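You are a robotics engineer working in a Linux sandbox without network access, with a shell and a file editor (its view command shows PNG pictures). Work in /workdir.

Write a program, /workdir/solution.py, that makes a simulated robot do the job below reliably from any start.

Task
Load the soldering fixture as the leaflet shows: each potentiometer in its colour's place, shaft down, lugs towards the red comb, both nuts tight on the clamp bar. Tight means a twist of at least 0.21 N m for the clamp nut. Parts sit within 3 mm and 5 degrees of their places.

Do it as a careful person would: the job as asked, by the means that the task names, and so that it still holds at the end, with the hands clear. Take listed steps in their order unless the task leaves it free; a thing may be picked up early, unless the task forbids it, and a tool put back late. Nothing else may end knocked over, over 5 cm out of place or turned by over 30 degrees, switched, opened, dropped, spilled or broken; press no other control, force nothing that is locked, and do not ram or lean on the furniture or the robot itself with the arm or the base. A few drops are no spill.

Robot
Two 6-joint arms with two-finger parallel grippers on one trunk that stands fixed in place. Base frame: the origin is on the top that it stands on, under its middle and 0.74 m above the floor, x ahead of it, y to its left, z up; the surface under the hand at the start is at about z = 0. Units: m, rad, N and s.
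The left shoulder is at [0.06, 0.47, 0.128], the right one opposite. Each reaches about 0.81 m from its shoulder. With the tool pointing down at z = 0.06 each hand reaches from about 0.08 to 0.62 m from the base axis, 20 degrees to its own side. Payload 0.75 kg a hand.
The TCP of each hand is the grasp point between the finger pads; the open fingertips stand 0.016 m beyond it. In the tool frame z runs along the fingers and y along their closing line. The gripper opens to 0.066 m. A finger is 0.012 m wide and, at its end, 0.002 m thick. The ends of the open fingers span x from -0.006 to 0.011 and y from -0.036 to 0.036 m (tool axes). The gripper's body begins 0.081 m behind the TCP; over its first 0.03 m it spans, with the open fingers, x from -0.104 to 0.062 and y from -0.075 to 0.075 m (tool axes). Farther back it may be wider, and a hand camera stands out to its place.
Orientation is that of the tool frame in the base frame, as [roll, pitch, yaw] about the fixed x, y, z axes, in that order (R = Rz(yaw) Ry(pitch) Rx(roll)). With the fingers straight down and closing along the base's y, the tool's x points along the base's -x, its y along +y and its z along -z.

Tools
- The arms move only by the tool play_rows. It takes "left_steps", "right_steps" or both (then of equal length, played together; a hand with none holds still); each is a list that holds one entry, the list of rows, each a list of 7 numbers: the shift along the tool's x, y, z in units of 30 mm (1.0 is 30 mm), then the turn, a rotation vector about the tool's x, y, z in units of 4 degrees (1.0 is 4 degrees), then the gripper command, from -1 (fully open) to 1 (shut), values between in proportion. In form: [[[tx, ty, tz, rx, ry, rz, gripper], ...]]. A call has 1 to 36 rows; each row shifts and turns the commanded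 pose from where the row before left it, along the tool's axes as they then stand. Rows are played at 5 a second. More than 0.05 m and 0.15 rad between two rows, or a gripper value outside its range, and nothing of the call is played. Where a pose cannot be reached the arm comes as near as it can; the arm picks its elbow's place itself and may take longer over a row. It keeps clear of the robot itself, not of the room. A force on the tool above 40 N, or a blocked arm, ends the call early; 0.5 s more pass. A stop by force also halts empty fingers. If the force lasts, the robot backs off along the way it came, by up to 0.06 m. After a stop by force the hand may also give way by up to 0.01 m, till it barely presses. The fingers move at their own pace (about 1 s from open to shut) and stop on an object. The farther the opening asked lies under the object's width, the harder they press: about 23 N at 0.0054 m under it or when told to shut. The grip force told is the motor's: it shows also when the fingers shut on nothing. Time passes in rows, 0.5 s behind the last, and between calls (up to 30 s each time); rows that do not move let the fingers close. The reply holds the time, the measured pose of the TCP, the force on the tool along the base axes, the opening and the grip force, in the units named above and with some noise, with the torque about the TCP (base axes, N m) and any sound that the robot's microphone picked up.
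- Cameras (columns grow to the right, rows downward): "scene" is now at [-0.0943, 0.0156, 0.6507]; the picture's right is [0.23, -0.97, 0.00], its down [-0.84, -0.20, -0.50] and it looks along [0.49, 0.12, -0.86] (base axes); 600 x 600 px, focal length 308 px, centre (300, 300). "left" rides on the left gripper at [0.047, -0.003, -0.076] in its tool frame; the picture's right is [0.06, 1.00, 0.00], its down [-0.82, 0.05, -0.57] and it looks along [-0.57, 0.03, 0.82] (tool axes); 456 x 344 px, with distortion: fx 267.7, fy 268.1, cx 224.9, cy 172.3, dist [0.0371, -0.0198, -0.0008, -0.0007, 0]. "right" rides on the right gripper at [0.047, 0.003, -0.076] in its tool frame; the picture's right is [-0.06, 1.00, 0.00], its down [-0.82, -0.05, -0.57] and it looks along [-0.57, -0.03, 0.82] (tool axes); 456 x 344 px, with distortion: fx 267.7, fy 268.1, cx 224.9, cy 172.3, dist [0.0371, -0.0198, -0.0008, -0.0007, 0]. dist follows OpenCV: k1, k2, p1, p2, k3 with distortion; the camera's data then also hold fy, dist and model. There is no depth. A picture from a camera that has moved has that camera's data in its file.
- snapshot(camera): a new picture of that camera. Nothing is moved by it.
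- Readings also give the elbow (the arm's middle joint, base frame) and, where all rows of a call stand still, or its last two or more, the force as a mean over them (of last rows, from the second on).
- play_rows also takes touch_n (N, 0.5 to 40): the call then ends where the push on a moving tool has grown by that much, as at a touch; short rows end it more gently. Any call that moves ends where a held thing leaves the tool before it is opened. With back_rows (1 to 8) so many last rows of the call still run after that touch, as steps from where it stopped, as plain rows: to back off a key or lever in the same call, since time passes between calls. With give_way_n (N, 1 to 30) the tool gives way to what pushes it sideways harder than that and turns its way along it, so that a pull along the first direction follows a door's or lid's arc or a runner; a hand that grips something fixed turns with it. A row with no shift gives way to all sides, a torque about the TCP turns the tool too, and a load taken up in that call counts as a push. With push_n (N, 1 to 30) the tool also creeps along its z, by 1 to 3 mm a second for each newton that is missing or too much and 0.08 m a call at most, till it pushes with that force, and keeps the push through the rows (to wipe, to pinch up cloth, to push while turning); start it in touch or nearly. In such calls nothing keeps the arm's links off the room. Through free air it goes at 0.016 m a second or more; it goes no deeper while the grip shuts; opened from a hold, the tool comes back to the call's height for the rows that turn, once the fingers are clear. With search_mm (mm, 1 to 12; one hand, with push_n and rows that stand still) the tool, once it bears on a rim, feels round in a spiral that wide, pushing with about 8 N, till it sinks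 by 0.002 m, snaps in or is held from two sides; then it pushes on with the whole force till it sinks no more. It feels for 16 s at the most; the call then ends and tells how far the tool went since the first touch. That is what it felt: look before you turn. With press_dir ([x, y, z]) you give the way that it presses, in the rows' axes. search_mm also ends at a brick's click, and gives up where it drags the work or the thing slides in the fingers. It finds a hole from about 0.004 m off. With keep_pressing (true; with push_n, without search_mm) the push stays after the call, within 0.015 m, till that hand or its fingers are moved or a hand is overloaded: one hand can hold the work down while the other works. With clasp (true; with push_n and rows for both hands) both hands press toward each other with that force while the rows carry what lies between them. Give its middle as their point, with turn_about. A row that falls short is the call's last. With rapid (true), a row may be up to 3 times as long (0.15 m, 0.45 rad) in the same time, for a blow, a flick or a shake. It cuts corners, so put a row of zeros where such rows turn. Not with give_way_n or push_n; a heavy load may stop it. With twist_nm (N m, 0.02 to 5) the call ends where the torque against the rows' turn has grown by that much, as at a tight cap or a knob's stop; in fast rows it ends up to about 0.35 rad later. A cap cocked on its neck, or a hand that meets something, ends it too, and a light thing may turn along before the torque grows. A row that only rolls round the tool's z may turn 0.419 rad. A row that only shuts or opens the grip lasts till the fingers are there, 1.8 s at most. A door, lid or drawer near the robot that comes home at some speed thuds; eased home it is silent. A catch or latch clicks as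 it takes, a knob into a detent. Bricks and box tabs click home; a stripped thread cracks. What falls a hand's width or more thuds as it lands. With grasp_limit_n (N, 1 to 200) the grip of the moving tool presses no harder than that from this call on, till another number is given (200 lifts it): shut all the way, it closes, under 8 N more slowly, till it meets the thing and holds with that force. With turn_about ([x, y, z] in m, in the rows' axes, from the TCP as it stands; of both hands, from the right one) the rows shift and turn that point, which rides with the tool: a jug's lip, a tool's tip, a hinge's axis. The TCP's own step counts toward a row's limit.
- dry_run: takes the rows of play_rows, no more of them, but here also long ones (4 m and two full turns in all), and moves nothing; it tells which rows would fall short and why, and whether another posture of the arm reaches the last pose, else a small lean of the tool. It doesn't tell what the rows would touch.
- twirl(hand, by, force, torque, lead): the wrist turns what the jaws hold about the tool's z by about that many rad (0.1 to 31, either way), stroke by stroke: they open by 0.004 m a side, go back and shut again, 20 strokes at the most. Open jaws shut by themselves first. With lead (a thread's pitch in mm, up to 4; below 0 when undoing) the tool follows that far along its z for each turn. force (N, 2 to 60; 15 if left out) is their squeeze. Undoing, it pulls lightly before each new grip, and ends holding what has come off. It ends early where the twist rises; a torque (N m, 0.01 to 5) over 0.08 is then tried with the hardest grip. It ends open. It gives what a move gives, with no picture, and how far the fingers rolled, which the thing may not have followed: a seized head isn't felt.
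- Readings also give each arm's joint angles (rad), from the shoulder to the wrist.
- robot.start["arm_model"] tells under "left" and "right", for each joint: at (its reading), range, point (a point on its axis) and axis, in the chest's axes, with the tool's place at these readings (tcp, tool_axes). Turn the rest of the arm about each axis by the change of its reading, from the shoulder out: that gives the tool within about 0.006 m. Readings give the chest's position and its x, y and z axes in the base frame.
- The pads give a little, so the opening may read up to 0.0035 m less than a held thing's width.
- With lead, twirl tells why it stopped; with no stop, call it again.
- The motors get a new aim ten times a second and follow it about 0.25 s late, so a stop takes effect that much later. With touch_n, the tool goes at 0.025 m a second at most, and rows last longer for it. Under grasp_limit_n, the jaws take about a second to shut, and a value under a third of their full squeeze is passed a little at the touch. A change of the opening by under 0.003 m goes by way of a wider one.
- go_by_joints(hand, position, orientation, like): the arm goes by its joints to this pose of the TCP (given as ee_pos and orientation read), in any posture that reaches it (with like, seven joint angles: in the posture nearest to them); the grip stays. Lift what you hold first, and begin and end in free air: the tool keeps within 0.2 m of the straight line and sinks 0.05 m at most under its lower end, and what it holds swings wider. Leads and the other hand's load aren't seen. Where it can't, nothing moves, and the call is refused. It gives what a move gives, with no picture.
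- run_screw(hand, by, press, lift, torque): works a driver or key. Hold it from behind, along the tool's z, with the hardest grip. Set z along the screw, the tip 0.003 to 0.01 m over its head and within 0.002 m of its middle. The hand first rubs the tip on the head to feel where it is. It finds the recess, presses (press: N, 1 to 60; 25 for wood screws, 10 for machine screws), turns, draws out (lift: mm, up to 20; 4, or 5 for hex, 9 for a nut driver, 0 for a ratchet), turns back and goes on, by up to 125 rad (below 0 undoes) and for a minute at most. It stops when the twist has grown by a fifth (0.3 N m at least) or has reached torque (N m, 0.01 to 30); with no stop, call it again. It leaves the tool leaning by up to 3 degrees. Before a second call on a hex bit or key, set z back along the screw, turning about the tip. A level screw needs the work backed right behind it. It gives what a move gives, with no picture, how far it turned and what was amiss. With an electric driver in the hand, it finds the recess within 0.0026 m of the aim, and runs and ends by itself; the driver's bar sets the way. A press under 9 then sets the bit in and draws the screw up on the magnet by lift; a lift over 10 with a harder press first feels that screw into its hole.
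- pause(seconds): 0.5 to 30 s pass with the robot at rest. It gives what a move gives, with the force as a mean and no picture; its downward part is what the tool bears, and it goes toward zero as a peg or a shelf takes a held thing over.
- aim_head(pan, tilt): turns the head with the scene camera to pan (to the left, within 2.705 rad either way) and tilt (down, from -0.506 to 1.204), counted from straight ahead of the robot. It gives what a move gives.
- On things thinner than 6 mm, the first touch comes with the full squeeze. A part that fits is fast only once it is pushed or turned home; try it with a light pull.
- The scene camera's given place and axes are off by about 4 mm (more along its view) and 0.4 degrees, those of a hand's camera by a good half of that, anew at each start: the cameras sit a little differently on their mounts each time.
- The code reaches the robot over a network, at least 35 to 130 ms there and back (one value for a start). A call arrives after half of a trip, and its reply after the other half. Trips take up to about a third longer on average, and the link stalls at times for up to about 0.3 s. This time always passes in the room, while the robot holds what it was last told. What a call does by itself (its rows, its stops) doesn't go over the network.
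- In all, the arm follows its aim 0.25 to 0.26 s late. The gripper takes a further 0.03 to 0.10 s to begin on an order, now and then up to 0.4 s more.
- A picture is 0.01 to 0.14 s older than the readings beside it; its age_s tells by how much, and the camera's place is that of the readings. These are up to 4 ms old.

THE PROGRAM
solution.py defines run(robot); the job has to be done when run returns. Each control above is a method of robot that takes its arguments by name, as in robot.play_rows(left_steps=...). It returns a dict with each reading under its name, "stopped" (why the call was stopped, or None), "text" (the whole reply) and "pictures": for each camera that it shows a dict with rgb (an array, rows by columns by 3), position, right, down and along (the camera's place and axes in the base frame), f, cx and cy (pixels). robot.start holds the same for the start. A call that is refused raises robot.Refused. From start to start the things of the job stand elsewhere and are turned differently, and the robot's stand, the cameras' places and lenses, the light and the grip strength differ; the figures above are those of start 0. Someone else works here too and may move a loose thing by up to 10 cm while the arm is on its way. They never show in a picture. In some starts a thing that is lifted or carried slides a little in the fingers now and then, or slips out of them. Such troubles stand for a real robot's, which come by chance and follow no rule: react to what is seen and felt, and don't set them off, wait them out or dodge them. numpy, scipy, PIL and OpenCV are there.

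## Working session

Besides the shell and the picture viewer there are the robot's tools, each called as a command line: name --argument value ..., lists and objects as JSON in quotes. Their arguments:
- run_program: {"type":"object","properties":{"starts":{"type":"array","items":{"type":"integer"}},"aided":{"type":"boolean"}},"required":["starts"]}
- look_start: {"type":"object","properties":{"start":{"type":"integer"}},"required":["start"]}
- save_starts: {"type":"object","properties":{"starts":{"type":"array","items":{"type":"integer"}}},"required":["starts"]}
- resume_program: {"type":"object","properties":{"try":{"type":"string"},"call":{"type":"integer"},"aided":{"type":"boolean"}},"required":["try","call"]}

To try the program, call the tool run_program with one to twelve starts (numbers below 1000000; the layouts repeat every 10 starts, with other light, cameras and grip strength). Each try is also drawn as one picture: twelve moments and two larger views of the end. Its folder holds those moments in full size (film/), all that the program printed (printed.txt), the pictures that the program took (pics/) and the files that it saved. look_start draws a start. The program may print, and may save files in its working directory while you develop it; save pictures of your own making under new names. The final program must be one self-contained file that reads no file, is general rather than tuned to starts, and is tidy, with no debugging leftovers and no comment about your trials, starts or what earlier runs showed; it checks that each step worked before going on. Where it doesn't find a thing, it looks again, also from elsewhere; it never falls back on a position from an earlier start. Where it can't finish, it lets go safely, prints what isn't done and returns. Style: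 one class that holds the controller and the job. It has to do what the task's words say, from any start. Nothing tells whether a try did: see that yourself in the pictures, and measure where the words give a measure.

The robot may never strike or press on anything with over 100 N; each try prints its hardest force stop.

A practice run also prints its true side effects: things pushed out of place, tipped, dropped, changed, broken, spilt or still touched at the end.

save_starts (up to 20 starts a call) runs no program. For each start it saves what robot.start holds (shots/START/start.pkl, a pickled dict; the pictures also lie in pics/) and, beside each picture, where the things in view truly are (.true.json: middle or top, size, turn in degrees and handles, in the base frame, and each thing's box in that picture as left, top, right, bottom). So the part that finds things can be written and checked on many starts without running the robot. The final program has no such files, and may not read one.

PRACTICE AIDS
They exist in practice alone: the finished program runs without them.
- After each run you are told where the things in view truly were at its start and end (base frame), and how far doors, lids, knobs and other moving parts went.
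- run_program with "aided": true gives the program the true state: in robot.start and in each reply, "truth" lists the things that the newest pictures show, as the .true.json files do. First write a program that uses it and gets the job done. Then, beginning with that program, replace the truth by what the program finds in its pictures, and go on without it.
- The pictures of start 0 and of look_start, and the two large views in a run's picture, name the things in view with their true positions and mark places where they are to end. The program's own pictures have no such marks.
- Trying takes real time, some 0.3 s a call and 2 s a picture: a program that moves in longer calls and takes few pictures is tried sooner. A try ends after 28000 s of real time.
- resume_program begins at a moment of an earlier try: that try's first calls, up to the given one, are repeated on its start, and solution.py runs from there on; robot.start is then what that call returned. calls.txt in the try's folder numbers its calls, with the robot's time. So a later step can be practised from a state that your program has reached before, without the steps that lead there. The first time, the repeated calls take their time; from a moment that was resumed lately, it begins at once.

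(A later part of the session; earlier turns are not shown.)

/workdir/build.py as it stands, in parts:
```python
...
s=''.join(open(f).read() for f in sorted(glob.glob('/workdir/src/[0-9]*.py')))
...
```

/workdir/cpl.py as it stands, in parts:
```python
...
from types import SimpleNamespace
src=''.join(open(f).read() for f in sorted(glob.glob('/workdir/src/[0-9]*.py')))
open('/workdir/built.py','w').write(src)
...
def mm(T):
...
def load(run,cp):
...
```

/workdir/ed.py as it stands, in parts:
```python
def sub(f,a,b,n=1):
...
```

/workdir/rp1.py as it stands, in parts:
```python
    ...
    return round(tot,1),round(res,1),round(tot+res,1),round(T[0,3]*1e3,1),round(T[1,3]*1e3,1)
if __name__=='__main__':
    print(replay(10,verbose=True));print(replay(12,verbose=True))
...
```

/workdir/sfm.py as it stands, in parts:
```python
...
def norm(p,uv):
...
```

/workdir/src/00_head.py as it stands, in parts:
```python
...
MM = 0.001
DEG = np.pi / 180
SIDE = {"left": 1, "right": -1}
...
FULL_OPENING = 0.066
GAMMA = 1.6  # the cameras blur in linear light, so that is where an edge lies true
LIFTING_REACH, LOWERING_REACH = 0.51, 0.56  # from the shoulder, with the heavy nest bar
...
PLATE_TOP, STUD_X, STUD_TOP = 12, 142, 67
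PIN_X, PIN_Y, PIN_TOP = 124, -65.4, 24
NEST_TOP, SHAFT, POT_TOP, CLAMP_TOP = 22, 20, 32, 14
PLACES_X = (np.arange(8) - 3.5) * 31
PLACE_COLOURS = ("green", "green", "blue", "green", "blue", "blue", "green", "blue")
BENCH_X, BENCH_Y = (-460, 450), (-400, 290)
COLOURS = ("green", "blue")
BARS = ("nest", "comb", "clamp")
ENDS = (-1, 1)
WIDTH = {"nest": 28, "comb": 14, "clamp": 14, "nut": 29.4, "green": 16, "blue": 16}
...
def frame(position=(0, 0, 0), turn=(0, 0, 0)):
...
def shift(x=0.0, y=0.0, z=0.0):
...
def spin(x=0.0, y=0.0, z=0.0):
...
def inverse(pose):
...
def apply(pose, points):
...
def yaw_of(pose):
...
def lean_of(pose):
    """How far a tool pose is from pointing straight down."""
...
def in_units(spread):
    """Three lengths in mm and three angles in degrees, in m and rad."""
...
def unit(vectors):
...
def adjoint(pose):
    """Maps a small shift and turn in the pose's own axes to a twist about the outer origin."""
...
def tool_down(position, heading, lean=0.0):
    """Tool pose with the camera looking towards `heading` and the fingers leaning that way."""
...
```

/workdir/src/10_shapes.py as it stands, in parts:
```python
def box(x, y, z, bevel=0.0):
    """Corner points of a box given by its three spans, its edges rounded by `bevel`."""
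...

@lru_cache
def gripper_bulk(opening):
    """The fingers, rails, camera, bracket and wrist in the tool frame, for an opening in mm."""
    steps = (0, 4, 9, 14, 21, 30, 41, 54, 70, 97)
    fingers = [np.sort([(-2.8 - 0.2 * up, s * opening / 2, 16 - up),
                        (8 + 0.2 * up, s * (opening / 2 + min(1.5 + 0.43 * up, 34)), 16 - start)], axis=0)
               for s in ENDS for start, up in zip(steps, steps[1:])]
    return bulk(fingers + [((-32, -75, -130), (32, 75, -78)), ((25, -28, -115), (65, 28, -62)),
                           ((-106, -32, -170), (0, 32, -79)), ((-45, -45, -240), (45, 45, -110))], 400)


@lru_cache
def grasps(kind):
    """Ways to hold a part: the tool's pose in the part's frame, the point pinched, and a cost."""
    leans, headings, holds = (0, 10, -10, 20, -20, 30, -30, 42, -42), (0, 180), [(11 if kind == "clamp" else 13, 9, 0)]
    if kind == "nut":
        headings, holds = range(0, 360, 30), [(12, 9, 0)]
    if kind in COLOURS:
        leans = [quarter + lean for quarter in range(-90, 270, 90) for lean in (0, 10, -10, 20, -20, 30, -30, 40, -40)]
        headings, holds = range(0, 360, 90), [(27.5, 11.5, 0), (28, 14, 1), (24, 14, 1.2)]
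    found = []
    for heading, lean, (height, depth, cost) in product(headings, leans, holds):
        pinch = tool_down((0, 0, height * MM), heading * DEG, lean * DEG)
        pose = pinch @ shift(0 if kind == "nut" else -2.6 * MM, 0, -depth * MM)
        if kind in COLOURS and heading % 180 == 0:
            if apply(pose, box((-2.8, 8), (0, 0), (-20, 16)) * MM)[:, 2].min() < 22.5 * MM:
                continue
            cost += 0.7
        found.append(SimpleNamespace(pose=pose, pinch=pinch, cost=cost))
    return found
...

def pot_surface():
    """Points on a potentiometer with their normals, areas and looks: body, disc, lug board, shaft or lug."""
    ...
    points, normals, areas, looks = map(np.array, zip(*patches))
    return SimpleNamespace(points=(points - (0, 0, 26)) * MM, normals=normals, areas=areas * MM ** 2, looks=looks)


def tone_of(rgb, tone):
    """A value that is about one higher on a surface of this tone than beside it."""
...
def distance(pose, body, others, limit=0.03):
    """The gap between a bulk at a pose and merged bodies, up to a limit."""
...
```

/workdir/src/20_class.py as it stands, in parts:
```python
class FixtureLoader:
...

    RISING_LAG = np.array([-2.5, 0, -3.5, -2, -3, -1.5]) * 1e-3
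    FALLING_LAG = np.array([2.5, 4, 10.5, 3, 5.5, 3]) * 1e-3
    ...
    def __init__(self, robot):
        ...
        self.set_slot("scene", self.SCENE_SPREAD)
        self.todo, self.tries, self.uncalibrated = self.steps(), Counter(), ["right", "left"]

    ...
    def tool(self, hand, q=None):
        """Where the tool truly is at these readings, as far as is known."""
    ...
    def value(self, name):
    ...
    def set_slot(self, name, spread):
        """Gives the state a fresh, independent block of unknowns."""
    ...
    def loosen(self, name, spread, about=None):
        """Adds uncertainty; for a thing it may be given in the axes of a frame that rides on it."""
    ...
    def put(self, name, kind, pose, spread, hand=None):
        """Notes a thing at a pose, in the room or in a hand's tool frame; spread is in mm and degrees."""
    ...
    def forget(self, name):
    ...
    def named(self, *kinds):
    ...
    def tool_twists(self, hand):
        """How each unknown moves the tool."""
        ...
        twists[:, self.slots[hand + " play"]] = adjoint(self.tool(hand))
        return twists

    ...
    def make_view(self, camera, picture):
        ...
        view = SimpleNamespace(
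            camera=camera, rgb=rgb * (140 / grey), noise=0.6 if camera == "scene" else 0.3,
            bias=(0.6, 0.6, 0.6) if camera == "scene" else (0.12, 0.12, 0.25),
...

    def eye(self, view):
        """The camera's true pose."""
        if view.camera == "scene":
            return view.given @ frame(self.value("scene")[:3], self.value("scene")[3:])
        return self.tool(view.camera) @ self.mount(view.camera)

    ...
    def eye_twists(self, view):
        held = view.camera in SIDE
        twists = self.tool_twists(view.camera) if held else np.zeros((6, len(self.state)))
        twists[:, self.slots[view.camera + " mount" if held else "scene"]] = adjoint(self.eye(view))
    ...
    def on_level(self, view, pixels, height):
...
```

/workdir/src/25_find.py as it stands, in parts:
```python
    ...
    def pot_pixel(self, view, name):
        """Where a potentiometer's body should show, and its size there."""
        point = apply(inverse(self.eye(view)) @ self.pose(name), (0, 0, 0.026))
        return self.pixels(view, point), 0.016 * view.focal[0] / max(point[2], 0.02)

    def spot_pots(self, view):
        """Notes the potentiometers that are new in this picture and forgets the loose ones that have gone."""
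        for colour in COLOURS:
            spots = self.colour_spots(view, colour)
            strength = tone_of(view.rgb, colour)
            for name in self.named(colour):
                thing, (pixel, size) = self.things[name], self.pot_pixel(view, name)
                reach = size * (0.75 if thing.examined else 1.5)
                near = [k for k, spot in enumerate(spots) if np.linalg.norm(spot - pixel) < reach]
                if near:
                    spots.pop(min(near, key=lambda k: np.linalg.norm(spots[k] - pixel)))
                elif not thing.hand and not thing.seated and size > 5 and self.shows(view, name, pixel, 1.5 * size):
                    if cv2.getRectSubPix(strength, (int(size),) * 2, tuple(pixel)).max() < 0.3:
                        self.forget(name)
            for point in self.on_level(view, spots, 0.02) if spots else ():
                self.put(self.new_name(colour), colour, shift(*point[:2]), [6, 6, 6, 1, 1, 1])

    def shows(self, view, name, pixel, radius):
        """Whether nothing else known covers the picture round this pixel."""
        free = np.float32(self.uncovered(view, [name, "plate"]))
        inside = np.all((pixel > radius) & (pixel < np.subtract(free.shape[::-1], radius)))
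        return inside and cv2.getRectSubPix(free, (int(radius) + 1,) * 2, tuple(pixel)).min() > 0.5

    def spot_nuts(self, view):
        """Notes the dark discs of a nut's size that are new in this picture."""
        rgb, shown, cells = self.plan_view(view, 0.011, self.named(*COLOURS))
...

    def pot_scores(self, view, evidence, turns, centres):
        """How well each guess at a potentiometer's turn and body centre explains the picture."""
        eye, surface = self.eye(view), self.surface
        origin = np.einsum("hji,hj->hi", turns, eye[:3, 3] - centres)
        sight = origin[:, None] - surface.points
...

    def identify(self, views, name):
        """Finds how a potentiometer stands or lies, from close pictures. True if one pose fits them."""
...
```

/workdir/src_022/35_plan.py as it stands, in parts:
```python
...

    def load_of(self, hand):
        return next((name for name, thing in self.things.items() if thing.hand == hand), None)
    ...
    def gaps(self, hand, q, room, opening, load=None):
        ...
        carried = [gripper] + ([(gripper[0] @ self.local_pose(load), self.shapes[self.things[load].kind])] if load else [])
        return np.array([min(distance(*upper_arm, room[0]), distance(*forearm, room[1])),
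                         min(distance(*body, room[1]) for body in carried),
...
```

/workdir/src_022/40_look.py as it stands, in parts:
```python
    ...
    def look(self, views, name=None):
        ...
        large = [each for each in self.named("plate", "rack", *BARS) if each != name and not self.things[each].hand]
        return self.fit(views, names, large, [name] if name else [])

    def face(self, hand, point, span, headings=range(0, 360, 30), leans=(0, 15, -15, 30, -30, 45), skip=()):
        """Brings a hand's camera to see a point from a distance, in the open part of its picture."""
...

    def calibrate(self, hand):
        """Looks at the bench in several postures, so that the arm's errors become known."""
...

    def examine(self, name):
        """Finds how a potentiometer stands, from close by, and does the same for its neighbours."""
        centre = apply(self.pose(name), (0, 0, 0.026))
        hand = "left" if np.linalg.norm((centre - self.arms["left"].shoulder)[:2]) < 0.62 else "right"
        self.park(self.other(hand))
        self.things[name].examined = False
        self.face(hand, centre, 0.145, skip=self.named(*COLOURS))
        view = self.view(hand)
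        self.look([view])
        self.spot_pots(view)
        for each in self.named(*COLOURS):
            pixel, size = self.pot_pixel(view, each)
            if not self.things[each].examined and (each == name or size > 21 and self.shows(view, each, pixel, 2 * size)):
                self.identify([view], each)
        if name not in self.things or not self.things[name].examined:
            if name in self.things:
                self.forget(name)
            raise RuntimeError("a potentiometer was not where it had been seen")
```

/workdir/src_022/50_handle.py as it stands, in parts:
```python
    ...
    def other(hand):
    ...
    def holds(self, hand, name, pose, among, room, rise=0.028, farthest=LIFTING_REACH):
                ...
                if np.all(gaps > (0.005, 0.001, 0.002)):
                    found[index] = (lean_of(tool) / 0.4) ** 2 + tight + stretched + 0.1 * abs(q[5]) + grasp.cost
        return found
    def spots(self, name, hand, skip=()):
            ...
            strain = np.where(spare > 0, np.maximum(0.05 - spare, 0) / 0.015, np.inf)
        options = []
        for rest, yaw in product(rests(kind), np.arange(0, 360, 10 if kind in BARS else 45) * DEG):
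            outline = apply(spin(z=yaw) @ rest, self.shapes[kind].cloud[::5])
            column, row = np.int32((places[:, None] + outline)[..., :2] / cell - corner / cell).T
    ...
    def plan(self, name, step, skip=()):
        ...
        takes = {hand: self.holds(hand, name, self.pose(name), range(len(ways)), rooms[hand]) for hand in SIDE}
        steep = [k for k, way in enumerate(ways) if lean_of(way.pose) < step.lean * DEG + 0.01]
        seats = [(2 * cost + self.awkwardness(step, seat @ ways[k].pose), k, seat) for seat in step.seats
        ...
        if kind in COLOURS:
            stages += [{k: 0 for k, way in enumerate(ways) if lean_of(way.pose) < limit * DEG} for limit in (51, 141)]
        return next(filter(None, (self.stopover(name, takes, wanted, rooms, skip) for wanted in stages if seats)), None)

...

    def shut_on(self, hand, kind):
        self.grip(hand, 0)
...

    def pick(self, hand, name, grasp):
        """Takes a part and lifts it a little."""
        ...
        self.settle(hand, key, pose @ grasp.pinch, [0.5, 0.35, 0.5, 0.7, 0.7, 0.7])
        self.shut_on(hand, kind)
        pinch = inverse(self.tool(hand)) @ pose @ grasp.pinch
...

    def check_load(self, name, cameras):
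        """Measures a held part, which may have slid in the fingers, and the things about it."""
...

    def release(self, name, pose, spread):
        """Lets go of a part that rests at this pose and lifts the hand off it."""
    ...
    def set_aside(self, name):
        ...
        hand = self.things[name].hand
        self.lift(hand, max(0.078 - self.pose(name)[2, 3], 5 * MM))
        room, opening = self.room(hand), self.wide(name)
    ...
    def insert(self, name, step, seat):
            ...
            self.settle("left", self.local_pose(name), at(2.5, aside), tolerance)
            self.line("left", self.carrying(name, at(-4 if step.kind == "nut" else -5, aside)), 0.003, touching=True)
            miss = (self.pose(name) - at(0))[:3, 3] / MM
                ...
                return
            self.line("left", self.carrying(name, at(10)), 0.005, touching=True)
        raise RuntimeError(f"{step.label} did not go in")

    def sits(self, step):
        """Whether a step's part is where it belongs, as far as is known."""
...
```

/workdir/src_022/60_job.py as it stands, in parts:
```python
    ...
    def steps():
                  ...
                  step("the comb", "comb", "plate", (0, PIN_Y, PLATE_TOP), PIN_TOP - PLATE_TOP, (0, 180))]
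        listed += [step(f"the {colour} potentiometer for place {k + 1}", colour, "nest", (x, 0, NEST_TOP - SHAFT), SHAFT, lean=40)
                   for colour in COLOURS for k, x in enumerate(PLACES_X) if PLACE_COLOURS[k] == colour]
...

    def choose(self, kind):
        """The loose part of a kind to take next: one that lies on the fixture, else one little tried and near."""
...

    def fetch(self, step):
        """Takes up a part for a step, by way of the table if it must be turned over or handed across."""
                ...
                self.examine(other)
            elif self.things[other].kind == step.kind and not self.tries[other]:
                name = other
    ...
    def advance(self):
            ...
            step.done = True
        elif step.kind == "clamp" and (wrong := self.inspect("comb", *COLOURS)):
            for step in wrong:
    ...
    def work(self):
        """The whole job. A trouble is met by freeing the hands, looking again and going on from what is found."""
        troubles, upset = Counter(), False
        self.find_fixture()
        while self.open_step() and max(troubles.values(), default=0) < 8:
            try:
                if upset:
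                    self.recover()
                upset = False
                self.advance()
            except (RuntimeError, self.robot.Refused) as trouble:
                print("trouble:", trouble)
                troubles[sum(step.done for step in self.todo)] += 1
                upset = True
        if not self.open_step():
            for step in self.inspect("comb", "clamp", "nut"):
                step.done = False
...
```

```bash
cd /workdir; python - <<'E'
from ed import sub
def cut(f,a,b,new):
    f='/workdir/src/'+f;s=open(f).read();i=s.index(a);j=s.index(b,i) if b else len(s);open(f,'w').write(s[:i]+new+s[j:])
open('ed.py','a').write('''
def cut(f,a,b,new):
    f='/workdir/src/'+f;s=open(f).read();i=s.index(a);j=s.index(b,i) if b else len(s);open(f,'w').write(s[:i]+new+s[j:])
''')
sub('00_head.py','GAMMA = 1.6  # the cameras blur in linear light, so that is where an edge lies true','GAMMA = 1.6  # an edge lies true in about linear light, where the cameras blur it')
sub('00_head.py','NEST_TOP, SHAFT, POT_TOP, CLAMP_TOP = 22, 20, 32, 14\n','NEST_TOP, SHAFT, POT_TOP, CLAMP_TOP = 22, 20, 32, 14\nBODY = np.array([0, 0, 26 * MM])  # the middle of a potentiometer\'s body, from the end of its shaft\n')
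# ---- shapes
cut('10_shapes.py','@lru_cache\ndef grasps','def pot_surface','''@lru_cache
def grasps(kind):
    """Ways to hold a part: the tool's pose in the part's frame, the point pinched, the width there, and a cost."""
    leans = (0, 10, -10, 20, -20, 30, -30, 40, -40)
    ways, holds = product((0, 180), leans), [(11 if kind == "clamp" else 13, 9, 0)]
    if kind == "nut":
        ways, holds = product(range(0, 360, 30), leans), [(12, 9, 0)]
    if kind in COLOURS:
        ways = [*product(range(0, 360, 90), range(-170, 190, 10)), *product(range(45, 360, 90), leans)]
        holds = [(27.5, 11.5, 0), (28, 14, 1), (24, 14, 1.2)]
    found = []
    for (heading, lean), (height, depth, cost) in product(ways, holds):
        pinch = tool_down((0, 0, height * MM), heading * DEG, lean * DEG)
        pose = pinch @ shift(0 if kind == "nut" else -2.6 * MM, 0, -depth * MM)
        cornerwise = kind in COLOURS and heading % 90 > 0
        if kind in COLOURS and heading % 180 != 90:
            if apply(pose, box((-2.8, 8), (0, 0), (-20, 16)) * MM)[:, 2].min() < 22.5 * MM:
                continue
            cost += 0.7 + 4 * cornerwise
        found.append(SimpleNamespace(pose=pose, pinch=pinch, cornerwise=cornerwise, cost=cost))
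    return found


def pot_rests():
    """The turns in which a potentiometer stays on a level surface."""
    return [spin(x=tilt * DEG) for tilt in (0, 50, -90, 130, 180)] + [spin(y=s * np.pi / 2) for s in ENDS]


''')
sub('10_shapes.py','(points - (0, 0, 26)) * MM','points * MM - BODY')
# ---- views that stay in use
sub('20_class.py','camera=camera, rgb=rgb * (140 / grey), noise','camera=camera, slot="scene" if camera == "scene" else None,\n            rgb=rgb * (140 / grey), noise')
sub('20_class.py','''    def eye(self, view):
        """The camera's true pose."""
        if view.camera == "scene":
            return view.given @ frame(self.value("scene")[:3], self.value("scene")[3:])
''','''    def keep(self, view):
        """Lets a hand's picture stay in use after the arm has moved on."""
        view.given, view.slot = self.eye(view), "kept"
        self.set_slot("kept", in_units([1.2, 1.2, 1.2, 0.25, 0.25, 0.25]))

    def eye(self, view):
        """The camera's true pose."""
        if view.slot:
            return view.given @ frame(self.value(view.slot)[:3], self.value(view.slot)[3:])
''')
cut('20_class.py','        held = view.camera in SIDE\n','        return twists','''        twists = np.zeros((6, len(self.state))) if view.slot else self.tool_twists(view.camera)
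        twists[:, self.slots[view.slot or view.camera + " mount"]] = adjoint(self.eye(view))
''')
sub('20_class.py','self.todo, self.tries, self.uncalibrated = self.steps(), Counter(), ["right", "left"]','self.todo, self.uncalibrated = self.steps(), ["right", "left"]\n        self.tried, self.setbacks = [], 0')
# ---- finding
sub('25_find.py','@ self.pose(name), (0, 0, 0.026))','@ self.pose(name), BODY)')
cut('25_find.py','    def spot_pots','    def shows','''    def spot_pots(self, view):
        """Notes the potentiometers that are new in this picture and forgets the loose ones that have gone."""
        for colour in COLOURS:
            spots, claimed = self.colour_spots(view, colour), set()
            strength = tone_of(view.rgb, colour)
            for name in sorted(self.named(colour), key=lambda name: not self.things[name].examined):
                thing, (pixel, size) = self.things[name], self.pot_pixel(view, name)
                near = {k for k, spot in enumerate(spots) if np.linalg.norm(spot - pixel) < 1.4 * size}
                if thing.examined or not near:
                    gone = size > 5 and self.shows(view, name, pixel, 1.5 * size) and cv2.getRectSubPix(
                        strength, (int(size),) * 2, tuple(pixel)).max() < 0.3
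                else:
                    gone = near <= claimed
                if gone and not thing.hand and not thing.seated:
                    self.forget(name)
                else:
                    claimed |= near
            for k in set(range(len(spots))) - claimed:
                self.note_pot(self.new_name(colour), colour, self.on_level(view, spots[k], 0.02)[0])

    def note_pot(self, name, colour, place):
        """Notes a potentiometer of which only the place is known."""
        self.put(name, colour, shift(*place[:2]), [6, 6, 6, 1, 1, 1])

''')
cut('25_find.py','    def identify',None,'''    def pot_judge(self, views, name):
        """A function that tells how well each of some poses of a potentiometer explains these pictures."""
        seen = [(view, self.pot_evidence(view, name), self.pot_pixel(view, name)[1]) for view in views]
        return lambda poses: sum(self.pot_scores(view, evidence, poses) / size ** 2 for view, evidence, size in seen)

    def best_twin(self, name, judge):
        """The best of the poses that give a potentiometer's body its present outline, and by how much it is better."""
        twins = np.array([self.pose(name) @ shift(*BODY) @ spin(y=flip * np.pi) @ spin(z=quarter * np.pi / 2) @ shift(*-BODY)
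                          for flip in range(2) for quarter in range(4)])
        scores = judge(twins)
        return twins[scores.argmax()], scores.max() - scores[0]

    def lowest(self, kind, pose):
        return apply(pose, self.shapes[kind].cloud)[:, 2].min()

    def pot_guesses(self, view, name, pixel, judge):
        """Poses for a potentiometer whose body shows at a pixel, one from each way to rest, the best first."""
        colour, ray = self.things[name].kind, unit(self.on_level(view, pixel, 0)[0] - self.eye(view)[:3, 3])
        found = []
        for rest in pot_rests():
            height = -self.lowest(colour, rest @ shift(*-BODY))
            poses = np.array([frame(self.on_level(view, pixel, height + up * MM)[0], (0, 0, yaw * DEG)) @ rest
                              for up in (0, 12, 24, 34) for yaw in range(0, 360, 10)])
            for width in (1, 0.8, 0.6, 0.45, 0.3):
                poses = np.repeat(poses[np.argsort(-judge(poses @ shift(*-BODY)))[:8]], 12, axis=0)
                noise = self.random.normal(size=(len(poses), 7)) * width * (np.arange(len(poses)) % 12 > 0)[:, None]
                poses[:, :3, :3] = Rotation.from_rotvec(noise[:, :3] * 7 * DEG).as_matrix() @ poses[:, :3, :3]
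                poses[:, :3, 3] += noise[:, 3:6] * 0.8 * MM + noise[:, 6:] * ray * 4 * MM
            scores = judge(poses := poses @ shift(*-BODY))
            found.append((scores.max(), poses[scores.argmax()]))
        return [pose for _, pose in sorted(found, key=lambda pair: -pair[0])]

    def fit_pot(self, views, name, guess, spread):
        """Fits a potentiometer's outline from a guess whose spread is given about its body, in the room's axes."""
        self.put(name, self.things[name].kind, guess, [0] * 6)
        self.loosen(name, in_units(spread), inverse(guess) @ shift(*apply(guess, BODY)))
        return self.fit(views, [name], [name]).get(name, 0)

    def identify(self, views, name):
        """Finds how a potentiometer stands or lies, from close pictures. True if a pose fits them."""
        view, colour = views[-1], self.things[name].kind
        pixel, size = self.pot_pixel(view, name)
        spots = [spot for spot in self.colour_spots(view, colour) if np.linalg.norm(spot - pixel) < 1.6 * size]
        if not spots:
            return False
        judge, free = self.pot_judge(views, name), [2.5, 2.5, 2.5, 6, 6, 6]
        before, options = (self.state.copy(), self.covariance.copy()), []
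        for guess in self.pot_guesses(view, name, min(spots, key=lambda spot: np.linalg.norm(spot - pixel)), judge)[:3]:
            match = self.fit_pot(views, name, guess, free)
            twin, _ = self.best_twin(name, judge)
            options.append((judge(twin[None])[0] + match, twin))
            self.state, self.covariance = before[0].copy(), before[1].copy()
        if self.fit_pot(views, name, max(options, key=lambda option: option[0])[1], free) < self.MATCH:
            return False
        pose = self.pose(name)
        centre, up = apply(pose, BODY), max(np.vstack([pose[:3, :3].T, -pose[:3, :3].T]), key=lambda axis: axis[2])
        square = shift(*centre) @ frame(turn=np.cross(up, (0, 0, 1))) @ shift(*-centre) @ pose
        if up[2] > np.cos(7 * DEG) and abs(gap := self.lowest(colour, square)) < 2.8 * MM:
            self.fit_pot(views, name, shift(z=-gap) @ square, [1.5, 1.5, 0.5, 0.3, 0.3, 2])
        self.things[name].examined = True
        return True
''')
sub('25_find.py','''    def pot_scores(self, view, evidence, turns, centres):
        """How well each guess at a potentiometer's turn and body centre explains the picture."""
        eye, surface = self.eye(view), self.surface
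''','''    def pot_scores(self, view, evidence, poses):
        """The evidence that a potentiometer's visible surface gathers at each of these poses."""
        eye, surface = self.eye(view), self.surface
        turns, centres = poses[:, :3, :3], poses[:, :3] @ np.r_[BODY, 1]
''')
# ---- looking
sub('40_look.py','''        return self.fit(views, names, large, [name] if name else [])
''','''        match = self.fit(views, names, large, [name] if name else [])
        if name in match and self.things[name].kind in COLOURS and self.best_twin(name, self.pot_judge(views, name))[1] > 0.25:
            match[name] = 0
        return match
''')
cut('40_look.py','    def face','    def calibrate','''    def face(self, hand, point, span, headings=range(0, 360, 30), leans=(0, 15, -15, 30, -30, 45), skip=(), anew=False):
        """Brings a hand's camera to see a point from a distance, in the open part of its picture; `anew`: from another side."""
        mount, options, room = self.mount(hand), [], self.room(hand)
        sight = mount[:3, 3] + span * np.array([-np.sin(17 * DEG), 0, np.cos(17 * DEG)])
        side = unit((self.tool(hand) @ mount)[:3, 3] - point)
        for heading, lean, farther in product(headings, leans, (0, 0.035, 0.08)):
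            pose = tool_down(point, heading * DEG, lean * DEG) @ shift(*-sight * (1 + farther / span))
            if (q := self.reach(hand, pose)) is not None:
                change = np.arccos(min(side @ unit((pose @ mount)[:3, 3] - point), 1))
                cost = self.rows_between(hand, self.arms[hand].q, q) + abs(lean - leans[0]) / 2 + farther / 0.003
                options.append((cost + 2 * anew * max(32 - change / DEG, 0) + 5 * self.whim(), q, pose))
        for _, q, pose in sorted(options, key=lambda option: option[0]):
            if np.all(self.gaps(hand, q, room, FULL_OPENING) > (0.012, 0.02, 0.05)) and not self.hidden(
                    (pose @ mount)[:3, 3], np.array([point]), [hand, *skip])[0]:
                return self.travel(hand, pose, FULL_OPENING)
        raise RuntimeError(f"the {hand} camera has no clear view")

''')
cut('40_look.py','    def examine',None,'''    def examine(self, name):
        """Finds how a potentiometer stands, from two sides close by."""
        centre = apply(self.pose(name), BODY)
        hand = "left" if np.linalg.norm((centre - self.arms["left"].shoulder)[:2]) < 0.62 else "right"
        self.park(self.other(hand))
        self.things[name].examined, views = False, []
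        while name in self.things and len(views) < 2:
            for view in views:
                self.keep(view)
            self.face(hand, centre, 0.145, skip=self.named(*COLOURS), anew=bool(views))
            views.append(self.view(hand))
            self.look(views[-1:])
            self.spot_pots(views[-1])
        if name not in self.things or not self.identify(views, name):
            if name in self.things:
                self.forget(name)
            raise RuntimeError("a potentiometer was not where it had been seen")
''')
# ---- clearance of the robot's own body
sub('35_plan.py','''        return np.array([min(distance(*upper_arm, room[0]), distance(*forearm, room[1])),''','''        foot = (*self.arms[hand].shoulder[:2], 0.029)
        shy = np.linalg.norm(apply(gripper[0], self.KEEP_OFF[:, :3]) - foot, axis=1) - self.KEEP_OFF[:, 3]
        return np.array([min(distance(*upper_arm, room[0]), distance(*forearm, room[1]), *shy),''')
sub('20_class.py','''    RISING_LAG''','''    # Points in the tool frame, and how far the robot itself keeps each from the foot of its arm.
    KEEP_OFF = np.array([(0, 40, -41, 136), (0, -40, -41, 136), (-15, 0, -122, 180), (0, 0, 0, 121)]) * MM

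    RISING_LAG''')
sub('35_plan.py','''    def load_of(''','''    def whim(self):
        """A random cost that grows with the setbacks at one step, so that another way gets tried."""
        return self.random.random() * min(self.setbacks, 4)

    def load_of(''')
# ---- handling
sub('50_handle.py','+ 0.1 * abs(q[5]) + grasp.cost','+ 0.1 * abs(q[5]) + grasp.cost + self.whim()')
sub('50_handle.py','''        options = []
        for rest, yaw in product(rests(kind), np.arange(0, 360, 10 if kind in BARS else 45) * DEG):
''','''        turns, options = [np.eye(4)], []
        if kind in COLOURS:
            toppling = [spin(x=-115 * DEG)] * int(self.pose(name)[2, 2] < -0.5)
            turns = [turn @ shift(*-BODY) for turn in pot_rests() + toppling]
        rests = [shift(z=-self.lowest(kind, turn)) @ turn for turn in turns]
        for rest, yaw in product(rests, np.arange(0, 360, 10 if kind in BARS else 45) * DEG):
''')
sub('50_handle.py','if lean_of(way.pose) < step.lean * DEG + 0.01]','if lean_of(way.pose) < step.lean * DEG + 0.01 and not way.cornerwise]')
sub('50_handle.py','''            stages += [{k: 0 for k, way in enumerate(ways) if lean_of(way.pose) < limit * DEG} for limit in (51, 141)]
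''','''            best = min((lean_of(ways[k].pose) for k in (*takes["left"], *takes["right"])), default=0)
            stages += [{k: 0 for k, way in enumerate(ways) if lean_of(way.pose) < best - gain * DEG} for gain in (55, 15)]
''')
cut('50_handle.py','    def shut_on','    def pick','''    def shut_on(self, hand, kind, cornerwise=False):
        self.grip(hand, 0)
        if not -4.5 < self.arms[hand].opening / MM - WIDTH[kind] < (7 if cornerwise else 1.5):
            raise RuntimeError(f"the fingers did not shut on the {kind} part")

''')
sub('50_handle.py','self.shut_on(hand, kind)','self.shut_on(hand, kind, grasp.cornerwise)')
cut('50_handle.py','    def check_load','    def release','''    def check_load(self, name, cameras, swing=0.5):
        """Measures a held part, which may have slid or swung (degrees) in the fingers, and the things about it."""
        thing, views = self.things[name], [self.view(camera) for camera in cameras]
        self.loosen(name, in_units([2 if thing.kind in BARS else 0.25, 0.05, 0.25, 0.05, swing, 0.05]), thing.pinch)
        match = self.look(views, name).get(name, 0)
        if match < 0.75:
            before = self.state.copy(), self.covariance.copy()
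            self.loosen(name, in_units([5, 0.3, 4, 0.5, 6, 0.5]), thing.pinch)
            if (wider := self.fit(views, [name], [name]).get(name, 0)) < match + 0.08:
                self.state, self.covariance = before
            if max(match, wider) < self.MATCH:
                raise RuntimeError(f"the {thing.kind} part has shifted in the fingers")

''')
sub('50_handle.py','self.lift(hand, max(0.078 - self.pose(name)[2, 3], 5 * MM))','self.lift(hand, max((0.1 if name in BARS else 0.078) - self.pose(name)[2, 3], 5 * MM))')
cut('50_handle.py','            self.line("left", self.carrying(name, at(-4 if','            self.line("left", self.carrying(name, at(10))','''            dip = 4 if step.kind == "nut" else 6 if step.kind in BARS else 5
            self.line("left", self.carrying(name, at(-dip, aside)), 0.003, touching=True)
            if self.went_in(name, at(0), cameras):
                return
''')
sub('50_handle.py','''    def sits(self''','''    def went_in(self, name, entry, cameras):
        """Whether a dipped part has entered: a nut its thread, a potentiometer its hole, a bar both its pins."""
        miss = (self.pose(name) - entry)[:3, 3] / MM
        if self.things[name].kind == "nut":
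            return np.hypot(*miss[:2]) < 1.6 and self.catch_thread()
        if name in BARS and miss[2] < -2.6:
            self.check_load(name, cameras, swing=1.5)
            return apply(inverse(entry) @ self.pose(name), np.outer(ENDS, (STUD_X, 0, 0)) * MM)[:, 2].max() < -2.2 * MM
        return miss[2] < -2.6

    def sits(self''')
# ---- job
sub('60_job.py','SHAFT, lean=40)','SHAFT, lean=50)')
cut('60_job.py','    def choose','    def fetch','''    def tries(self, name):
        """How often a part has been gone for where it lies."""
        return sum(np.linalg.norm(place - self.pose(name)[:2, 3]) < 0.03 for place in self.tried)

    def choose(self, kind):
        """The loose part of a kind to take next: one that lies on the fixture, else one little tried and near."""
        if not self.loose(kind):
            self.seek(kind)
        name = min(self.loose(kind), key=lambda name: (self.tries(name) - 2 * self.on_fixture(name),
                                                       np.linalg.norm((self.pose(name) - self.tool("left"))[:2, 3])))
        self.tried.append(self.pose(name)[:2, 3])
        return name

''')
sub('60_job.py','not self.tries[other]','not self.tries(other)')
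cut('60_job.py','        troubles, upset = Counter(), False','        if not self.open_step():','''        troubles, upset = Counter(), False
        self.find_fixture()
        while self.open_step() and self.setbacks < 10:
            try:
                if upset:
                    self.recover()
                upset = False
                self.advance()
            except (RuntimeError, self.robot.Refused) as trouble:
                print("trouble:", trouble)
                troubles[sum(step.done for step in self.todo)] += 1
                upset = True
            self.setbacks = troubles[sum(step.done for step in self.todo)]
''')
sub('60_job.py','self.inspect("comb", *COLOURS)','self.inspect(*COLOURS)')
sub('60_job.py','self.inspect("comb", "clamp", "nut")','self.inspect("clamp", "nut")')
E
grep -n "0.026\|ranking\|rests(" src/*.py; cat build.py full.py cpl.py t7.py; sed -n 1,60p t10.py
```

```text
src/10_shapes.py:116:def pot_rests():
src/25_find.py:192:        for rest in pot_rests():
src/50_handle.py:54:            turns = [turn @ shift(*-BODY) for turn in pot_rests() + toppling]
import sys,glob
s=''.join(open(f).read() for f in sorted(glob.glob('/workdir/src/[0-9]*.py')))
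for f in sys.argv[1:]: s+='\n'+open(f).read()
compile(s,'s','exec');open('/workdir/solution.py','w').write(s)
RESUME=None
def experiment(L):
    print('wall',time.strftime('%X'))
    try: L.work()
    except (RuntimeError, L.robot.Refused) as e: print('trouble:',e)
    L.finish();print('wall',time.strftime('%X'))
import pickle,sys,glob,numpy as np
from types import SimpleNamespace
src=''.join(open(f).read() for f in sorted(glob.glob('/workdir/src/[0-9]*.py')))
open('/workdir/built.py','w').write(src)
exec(compile(src,'/workdir/built.py','exec'))
np.set_printoptions(precision=2,suppress=True,linewidth=200)
def mm(T):
    t=twist_of(T);return ' '.join(f'{v:.1f}' for v in np.r_[t[:3]*1e3,t[3:]/DEG])
def load(run,cp):
    start,calls,d=pickle.load(open(glob.glob(f'/workdir/runs/{run}*/cp_{cp}.pkl')[0],'rb'))
    L=FixtureLoader(SimpleNamespace(start=start));L.__dict__.update(d);return L
from t3 import *
import sys
def mm(T):
    t = twist_of(T); return ' '.join(f'{v:.0f}' for v in np.r_[t[:3]*1e3, t[3:]/DEG])
for i in map(int,sys.argv[1:]):
    L,v,E=setup(start(i));print('== start',i)
    T=truth(i)
    for n in L.named(*COLOURS):
        t=min((t for t in T if 'potent' in t['name']),key=lambda t:np.linalg.norm(L.pose(n)[:2,3]-t['centre'][:2]))
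        L.put(n,L.things[n].kind,frame(L.pose(n)[:3,3],(0,0,t['yaw']*DEG)),[1]*6);L.things[n].examined=True
    for h in SIDE: L.arms[h].q=L.reach(h,tool_down((0.33,0.42*SIDE[h],.28),0))
    for step in L.steps()[:13]:
        n=L.choose(step.kind)
        for k in range(3):
            t0=time.time()
            try: m=L.plan(n,step)
            except RuntimeError as e: print('  FAIL',n,mm(L.pose(n)),e);m=SimpleNamespace(spot=None,seat=step.seats[0]);break
            t1=time.time();goal=m.spot if m.spot is not None else L.pose(step.base)@m.seat
            h=m.hand;A=L.arms[h];q0=A.q
            q1=L.reach(h,shift(z=.028)@L.pose(n)@m.grasp.pose);r1=[len(L.route(h,q1,.066,.018) or [])]
            A.q=q1;src=L.pose(n);L.put(n,step.kind,inverse(m.grasp.pose),[1]*6,h)
            q2=L.reach(h,shift(z=.03 if m.spot is not None else step.rise+.012)@goal@m.grasp.pose)
            for mg in(.018,.009,.004):
                r1.append(len(L.route(h,q2,WIDTH[step.kind]*MM,mg) or []))
                if r1[-1]:break
            A.q=q2 if h=='left' else q0
            print(' ',n,mm(src),h,'lean',round(lean_of(src@m.grasp.pose)/DEG),'->','seat' if m.spot is None else mm(m.spot),'roll',q1[5].round(1),q2[5].round(1),'routes',r1,round(t1-t0,1),round(time.time()-t1,1))
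            L.put(n,step.kind,goal,[1]*6);L.things[n].examined=True
            if m.spot is None:break
            L.arms['left'].q=L.reach('left',tool_down((0.33,0.42,.28),0))
        L.put(n,step.kind,L.pose(step.base)@m.seat,[1]*6);L.things[n].examined=L.things[n].seated=True
from cpl import *
import re
L=load('022_start3',5);L.state[:]=0
D=pickle.load(open('runs/023_start0/map.pkl','rb'))
res=[]
for trunk,Q,t in D:
    m=re.search(r"\(row (\d+): ([^;]*);",t)
    if m and (int(m[1])<8 or 'body' not in m[2]): continue
    k=int(m[1])-7 if m else None   # index of first refused
    body=merged([(np.eye(4),L.TRUNK_BULK)] if trunk else [(shift(*L.arms['left'].shoulder[:2]),L.BASE_BULK)])
    q=Q[k if k is not None else -1];b=L.arm_bodies('left',q,0.027)
    g=distance(*b[2],body,0.1);f=distance(*b[1],body,0.1);u=distance(*b[2],merged([b[0]]),0.1)
    T=L.links('left',q)[-1]
    res.append((trunk,k is not None,g*1e3,f*1e3,u*1e3,lean_of(T)/DEG,*q,*T[:3,3]*1e3))
res=np.array(res);np.set_printoptions(precision=1)
for tr in(0,1):
    a=res[(res[:,0]==tr)&(res[:,1]==1)];print('trunk',tr,'refused',len(a),'of',np.sum(res[:,0]==tr),np.percentile(a[:,2],[0,10,50,75,90,100]))
    print(a[np.argsort(-a[:,2])][:14,2:])
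print('----')
a=res[(res[:,0]==0)&(res[:,1]==1)&(res[:,5]<1)]
r=np.hypot(a[:,12]-60,a[:,13]-470)
for z in (25,45,70,120):
    m=abs(a[:,14]-z)<1;o=np.argsort(a[m,11]);print(z,' '.join(f'{x:.1f}/{q:.1f}:{y:.0f}' for x,q,y in zip(a[m,11][o],a[m,6][o],r[m][o])))
print('====')
a=res[(res[:,0]==0)&(res[:,1]==1)];T=np.array([L.links('left',q)[-1] for q in a[:,6:12]]);sh=L.arms['left'].shoulder
from scipy.optimize import least_squares
def dist(p):
    hx,hy,z0,z1,H,R,R2=p
    P=np.array([inverse(t)@np.r_[sh[:2],h*H/1e3,1] for t in T for h in np.linspace(0,1,8)])[:,:3].reshape(len(T),8,3)*1e3
    d=least_distance(P,np.array([[-hx,-hy,z0],[hx,hy,z1]])).min(1)-R
    d2=least_distance(P,np.array([[0,0,-80],[0,0,0.]])).min(1)-R2
    return np.minimum(d,d2)
p0=[32,75,-130,-78,128,90,90];print(np.percentile(dist(p0),[0,5,25,50,75,95,100]))
o=least_squares(dist,p0,loss='soft_l1',f_scale=3,diff_step=.01);print(o.x,np.percentile(dist(o.x),[0,5,25,50,75,95,100]))
print('++++')
d=dist(o.x);k=np.argsort(-d)[:12];print(np.c_[d[k],a[k,5:]])
def dist2(p,T=T):
    x1,a1,d1,r1,x2,d2,r2,x3,d3,r3,H=p
    S=np.array([(x1,a1,d1),(x1,-a1,d1),(x2,0,d2),(x3,0,d3)])/1e3;R=np.array([r1,r1,r2,r3])
    W=(np.einsum('nij,kj->nki',T[:,:3,:3],S)+T[:,None,:3,3])*1e3
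    return np.hypot(np.hypot(W[...,0]-60,W[...,1]-470),np.maximum(W[...,2]-H,0))-R
best=None
rng=np.random.default_rng(0)
for i in range(30):
    p=np.array([0,60,-70,110,0,-100,120,0,0,110,80.])+rng.normal(size=11)*20
    o=least_squares(lambda p:dist2(p).min(1),p,loss='soft_l1',f_scale=3)
    if best is None or o.cost<best.cost:best=o
print(best.x,np.percentile(best.fun,[0,5,25,50,75,95,100]),np.bincount(dist2(best.x).argmin(1)))
```

```bash
cd /workdir; sed -i 's/L.__dict__.update(d);return L$/d.pop("tries",0);L.__dict__.update(d);return L/' cpl.py; cat > t22.py <<'E'
from cpl import *
import time,os
def show(L,n,step,depth=4):
    for k in range(depth):
        t=time.time();m=L.plan(n,step)
        if not m: print('   no plan',round(time.time()-t,1));return
        src=L.pose(n);print('  ',n,mm(src),'tilt',round(np.arccos(src[2,2])/DEG),m.hand,'lean',round(lean_of(src@m.grasp.pose)/DEG),'in pot',round(lean_of(m.grasp.pose)/DEG),'corner',m.grasp.cornerwise,'->','seat' if m.spot is None else mm(m.spot)+' tilt %.0f'%(np.arccos(m.spot[2,2])/DEG),round(time.time()-t,1))
        if m.spot is None: return
        s=m.spot
        if abs(np.arccos(s[2,2])/DEG-115)<1: s=s@shift(*BODY)@spin(x=25*DEG)@shift(*-BODY);s=shift(z=-L.lowest('green',s))@s
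        L.put(n,L.things[n].kind,s,[1]*6);L.things[n].examined=True
if __name__=='__main__':
  for run in sys.argv[1:]:
    cps=sorted(int(f.split('cp_')[1][:-4]) for f in glob.glob(f'runs/{run}/cp_*'))
    L=load(run+'/',cps[-1]);step=L.open_step();print(run,cps[-1],step.label)
    for h in SIDE: L.arms[h].q=L.reach(h,tool_down((0.33,0.42*SIDE[h],.28),0))
    for n in L.loose(step.kind):
        print(' ',n,L.things[n].examined,mm(L.pose(n)));show(L,n,step)
E
python t22.py 022_start2 022_start7 022_start4 022_start9 022_start1
```

```text
Traceback (most recent call last):
  File "/workdir/t22.py", line 15, in <module>
    L=load(run+'/',cps[-1]);step=L.open_step();print(run,cps[-1],step.label)
  File "/workdir/cpl.py", line 10, in load
    start,calls,d=pickle.load(open(glob.glob(f'/workdir/runs/{run}*/cp_{cp}.pkl')[0],'rb'))
                                   ~~~~~~~~~~~~~~~~~~~~~~~~~~~~~~~~~~~~~~~~~~~~~~^^^
IndexError: list index out of range
```

```bash
cd /workdir; sed -i "s#runs/{run}\*/cp#runs/{run}/cp#" cpl.py; sed -i "s#run+'/'#run#" t22.py; python t22.py 022_start2 022_start7 022_start4 022_start9 022_start1
```

```text
022_start2 212 the green potentiometer for place 7
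  green 3 True 195.9 553.7 -0.8 2.7 6.4 -36.8
   no plan 0.6
022_start7 246 the green potentiometer for place 7
  green 3 True 205.1 476.4 0.1 -0.1 -0.0 -24.5
   green 3 205.1 476.4 0.1 -0.1 -0.0 -24.5 tilt 0 left lean 10 in pot 10 corner False -> seat 0.6
022_start4 198 the green potentiometer for place 2
  green 1 False 431.7 499.2 0.0 0.0 0.0 0.0
   green 1 431.7 499.2 0.0 0.0 0.0 0.0 tilt 0 left lean 0 in pot 0 corner False -> seat 0.7
  green 3 True 341.2 363.8 30.3 -5.8 177.8 -9.4
   green 3 341.2 363.8 30.3 -5.8 177.8 -9.4 tilt 174 left lean 16 in pot 170 corner False -> 66.1 158.0 29.1 97.5 97.5 45.5 tilt 130 1.8
   green 3 66.1 158.0 29.1 97.5 97.5 45.5 tilt 130 left lean 40 in pot 90 corner False -> 88.1 143.9 2.5 24.0 -58.0 -124.5 tilt 50 1.7
   green 3 88.1 143.9 2.5 24.0 -58.0 -124.5 tilt 50 left lean 40 in pot 10 corner False -> seat 0.7
  green 4 False 183.8 312.3 0.0 0.0 0.0 0.0
   green 4 183.8 312.3 0.0 0.0 0.0 0.0 tilt 0 left lean 10 in pot 10 corner False -> seat 0.8
  green 11 True 455.0 402.7 31.9 -70.0 162.1 -13.1
   green 11 455.0 402.7 31.9 -70.0 162.1 -13.1 tilt 171 left lean 31 in pot 140 corner False -> 494.0 433.6 20.8 -0.0 -151.8 96.7 tilt 115 1.8
   green 11 494.0 436.0 8.0 -0.0 -127.3 127.3 tilt 90 left lean 40 in pot 50 corner False -> 446.0 386.0 0.0 0.0 0.0 0.0 tilt 0 5.3
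   green 11 446.0 386.0 0.0 0.0 0.0 0.0 tilt 0 left lean 0 in pot 0 corner False -> seat 0.8
  green 12 False 353.4 223.1 0.0 0.0 0.0 0.0
   no plan 0.9
022_start9 248 the green potentiometer for place 7
  green 13 True 498.7 493.2 26.9 -2.3 -169.3 9.3
   no plan 0.4
022_start1 429 the green potentiometer for place 7
  green 14 True 389.1 224.5 26.5 78.3 -160.9 1.4
   no plan 0.4
```

```bash
cd /workdir; cat > t23.py <<'E'
from t22 import *
from collections import Counter
run,n=sys.argv[1],sys.argv[2]
cps=sorted(int(f.split('cp_')[1][:-4]) for f in glob.glob(f'runs/{run}/cp_*'))
L=load(run,cps[-1]);step=L.open_step()
for h in SIDE: L.arms[h].q=L.reach(h,tool_down((0.33,0.42*SIDE[h],.28),0))
P=L.pose(n);c=apply(P,BODY);print('centre',c*1e3,'in fixture',apply(inverse(L.pose('plate')),c)*1e3,'lowest',L.lowest('green',P)*1e3)
if len(sys.argv)>3:
    P=frame((*c[:2],0),(0,0,yaw_of(P if P[2,2]>0 else P@spin(x=np.pi))))@(np.eye(4) if P[2,2]>0 else spin(x=np.pi))@shift(*-BODY);P=shift(z=-L.lowest('green',P))@P
    L.put(n,'green',P,[1]*6);L.things[n].examined=True
room=L.room('left',[n,*SIDE]);why=Counter();rows=[]
for k,g in enumerate(grasps('green')):
    T=P@g.pose
    if lean_of(T)>56*DEG or abs(T[2,1])>.6: continue
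    q,a=L.reach('left',T),L.reach('left',shift(z=.028)@T)
    if q is None or a is None: why['reach']+=1;continue
    G=np.minimum(L.gaps('left',q,room,.027),L.gaps('left',a,room,.027))*1e3
    rows.append((min(G-(5,1,2)),round(lean_of(g.pose)/DEG),g.cornerwise,G,q))
print(why,len(rows))
for r in sorted(rows,key=lambda r:-r[0])[:8]: print(*r)
show(L,n,step)
E
python t23.py 022_start2 'green 3' s; python t23.py 022_start9 'green 13' s;python t23.py 022_start1 'green 14' s
```

```text
centre [198.17 551.7   25.  ] in fixture [-420.51  -98.16   25.  ] lowest -1.2019011428656472
Counter({'reach': 39}) 91
0.7896516045698974 40 False [15.75  1.79 22.48] [-0.02  0.02  2.45  0.4   1.29  0.32]
-1.6144577569843768 40 False [14.1  -0.61 22.48] [-0.01  0.    2.46  0.41  1.29 -2.81]
-8.912614797278506 30 False [12.6  -7.91 23.17] [ 0.06 -0.12  2.51  0.36  1.18  0.43]
-13.14460266260281 10 True [ -5.93 -12.14  24.95] [ 0.27 -0.48  2.71  0.21  0.9   1.5 ]
-14.645625508765011 50 False [ 18.39 -13.65   4.59] [-0.07  0.16  2.39  0.43  1.39  0.24]
-15.289844086328214 20 True [-10.29   3.32  24.  ] [ 0.04 -0.45  2.73  0.43  0.94  1.13]
-15.7207047397509 30 False [ 10.71 -14.72  23.17] [ 0.08 -0.13  2.52  0.36  1.19 -2.7 ]
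-17.120230921482626 10 False [ -0.7  -16.12  24.95] [ 0.39 -0.6   2.78  0.11  0.82  2.47]
   green 3 198.2 551.7 0.0 0.0 0.0 -36.9 tilt 0 left lean 40 in pot 40 corner False -> 458.0 422.0 0.0 -0.0 -0.0 -135.0 tilt 0 2.1
   green 3 458.0 422.0 0.0 -0.0 -0.0 -135.0 tilt 0 left lean 0 in pot 0 corner False -> seat 0.6
centre [493.95 490.41   1.44] in fixture [-367.29  151.38    1.45] lowest -6.738269292507541
Counter() 66
3.999999999999985 180 False [30.   20.51  6.  ] [ 0.07  0.43  1.67 -0.04  1.02  1.65]
2.9537657924405742 170 False [30.   20.33  4.95] [-0.01  0.43  1.69  0.16  1.01  1.46]
2.4842646676653306 170 False [7.48 5.41 4.95] [ 0.15  0.45  1.65 -0.23  1.06  1.83]
2.0000898698090737 160 False [30.   19.67  4.  ] [-0.1   0.45  1.69  0.36  1.04  1.28]
2.0000898698090603 160 False [30.   19.67  4.  ] [-0.09  0.45  1.69  0.36  1.04 -1.85]
1.1679491924311436 150 False [30.   19.56  3.17] [-0.17  0.49  1.69  0.54  1.1   1.11]
1.1679491924311196 150 False [30.   19.56  3.17] [-0.16  0.49  1.69  0.54  1.1  -2.02]
0.4826279337055688 140 False [30.   19.12  2.48] [-0.23  0.54  1.67  0.7   1.19 -2.16]
   green 13 493.9 490.4 32.0 2.4 180.0 0.0 tilt 180 left lean 30 in pot 150 corner False -> 194.0 217.6 20.8 -0.0 -151.8 96.7 tilt 115 2.4
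   green 13 194.0 220.0 8.0 -0.0 -127.3 127.3 tilt 90 left lean 40 in pot 50 corner False -> 506.0 410.0 0.0 0.0 0.0 -45.0 tilt 0 4.8
   green 13 506.0 410.0 0.0 0.0 0.0 -45.0 tilt 0 left lean 0 in pot 0 corner False -> seat 0.7
centre [388.87 223.96   0.47] in fixture [-38.38  89.24   0.47] lowest -5.765918546427575
Counter({'reach': 45}) 21
4.000000000000064 180 False [30. 30.  6.] [-0.66  0.38  1.77  0.03  1.   -0.06]
2.9537657924407785 170 False [30.   21.31  4.95] [-0.66  0.49  1.6   0.03  1.24 -0.06]
2.95376579244064 170 False [30.   27.17  4.95] [-0.66  0.28  1.94  0.02  0.76 -0.06]
2.0000898698091047 160 False [30.   11.99  4.  ] [-0.66  0.21  2.09  0.02  0.5  -0.06]
1.9090808961212828 160 False [30.    2.91  4.  ] [-0.66  0.61  1.41  0.03  1.47 -0.06]
0.4826279337056141 140 False [15.52  4.09  2.48] [-0.66  0.89  1.01  0.03  1.94 -0.06]
3.2862601528904634e-14 180 False [30.   28.71  2.  ] [-0.66  0.38  1.77  0.03  0.99 -0.06]
-0.5300314875225772 150 False [30.    0.47  3.17] [-0.66  0.75  1.22  0.03  1.7  -0.06]
   green 14 388.9 224.0 32.0 78.8 -161.8 -0.0 tilt 180 left lean 40 in pot 140 corner False -> 410.0 253.6 20.8 -0.0 -151.8 96.7 tilt 115 2.1
   green 14 410.0 256.0 8.0 -0.0 -127.3 127.3 tilt 90 left lean 40 in pot 50 corner False -> 410.0 242.0 0.0 0.0 0.0 0.0 tilt 0 4.9
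   green 14 410.0 242.0 0.0 0.0 0.0 0.0 tilt 0 left lean 0 in pot 0 corner False -> seat 0.7
```

```bash
cd /workdir; cat > t24.py <<'E'
from t22 import *
run,n='022_start2','green 3'
L=load(run,212)
for h in SIDE: L.arms[h].q=L.reach(h,tool_down((0.33,0.42*SIDE[h],.28),0))
c=apply(L.pose(n),BODY);room=L.room('left',[n,*SIDE]);rows=[]
for hd,lean,roll in product(range(0,360,5),range(-55,56,5),(0,-10,10,-20,20)):
    T=tool_down((*c[:2],.028),hd*DEG,lean*DEG)@spin(x=roll*DEG)@shift(-2.6*MM,0,-.014)
    q,a=L.reach('left',T),L.reach('left',shift(z=.028)@T)
    if q is None or a is None: continue
    G=np.minimum(L.gaps('left',q,room,.027),L.gaps('left',a,room,.027))*1e3
    rows.append((min(G[:2]-(5,1)),hd,lean,roll,G))
for roll in (0,10,20):
    print('roll',roll)
    for r in sorted([r for r in rows if abs(r[3])==roll],key=lambda r:-r[0])[:7]: print(*r)
print(L.pose('plate')[:3,3],yaw_of(L.pose('plate'))/DEG)
E
python t24.py; ls runs/022_start2/*.jpg | tail -4
```

```text
roll 0
6.945457250187971 140 45 0 [12.76  7.95 22.2 ]
4.4258216767439915 320 -40 0 [12.87  5.43 22.48]
3.3456838586407347 315 -40 0 [ 8.35  5.41 22.48]
3.2629851536496766 135 45 0 [ 8.26  9.13 22.2 ]
2.307337120640412 315 -35 0 [ 7.31  7.09 22.81]
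0.29920609275185894 315 -30 0 [ 6.19  1.3  23.17]
-0.19298975341158675 320 -35 0 [11.53  0.81 22.81]
roll 10
6.5386756427963535 125 50 -10 [11.82  7.54 20.12]
6.313712959781949 135 55 -10 [21.78  7.31 17.03]
5.024288000623712 130 50 -10 [16.33  6.02 20.12]
4.6477041497324 330 -35 -10 [ 9.65  7.32 20.45]
4.086531964764884 305 -35 10 [11.1   5.09 20.45]
2.429312456295495 300 -35 10 [ 7.43  9.74 20.45]
2.384954917712516 120 50 -10 [ 7.38  6.87 20.12]
roll 20
7.815266887169635 345 -30 -20 [12.82  9.91 18.32]
7.274932768594645 350 -35 -20 [20.08  8.27 18.22]
5.649244765107147 345 -25 -20 [10.65  7.32 18.49]
5.558968399018649 350 -30 -20 [17.96  6.56 18.32]
5.386848648264082 110 50 -20 [10.63  6.39 18.37]
5.0156052001071885 355 -45 -20 [29.14  6.02  5.26]
4.379887000324435 240 -15 20 [11.84  5.38 19.06]
[0.3  0.13 0.  ] -89.73157364794805
runs/022_start2/f070_scene.jpg
runs/022_start2/f071_scene.jpg
runs/022_start2/f072_scene.jpg
runs/022_start2/f073_scene.jpg
```

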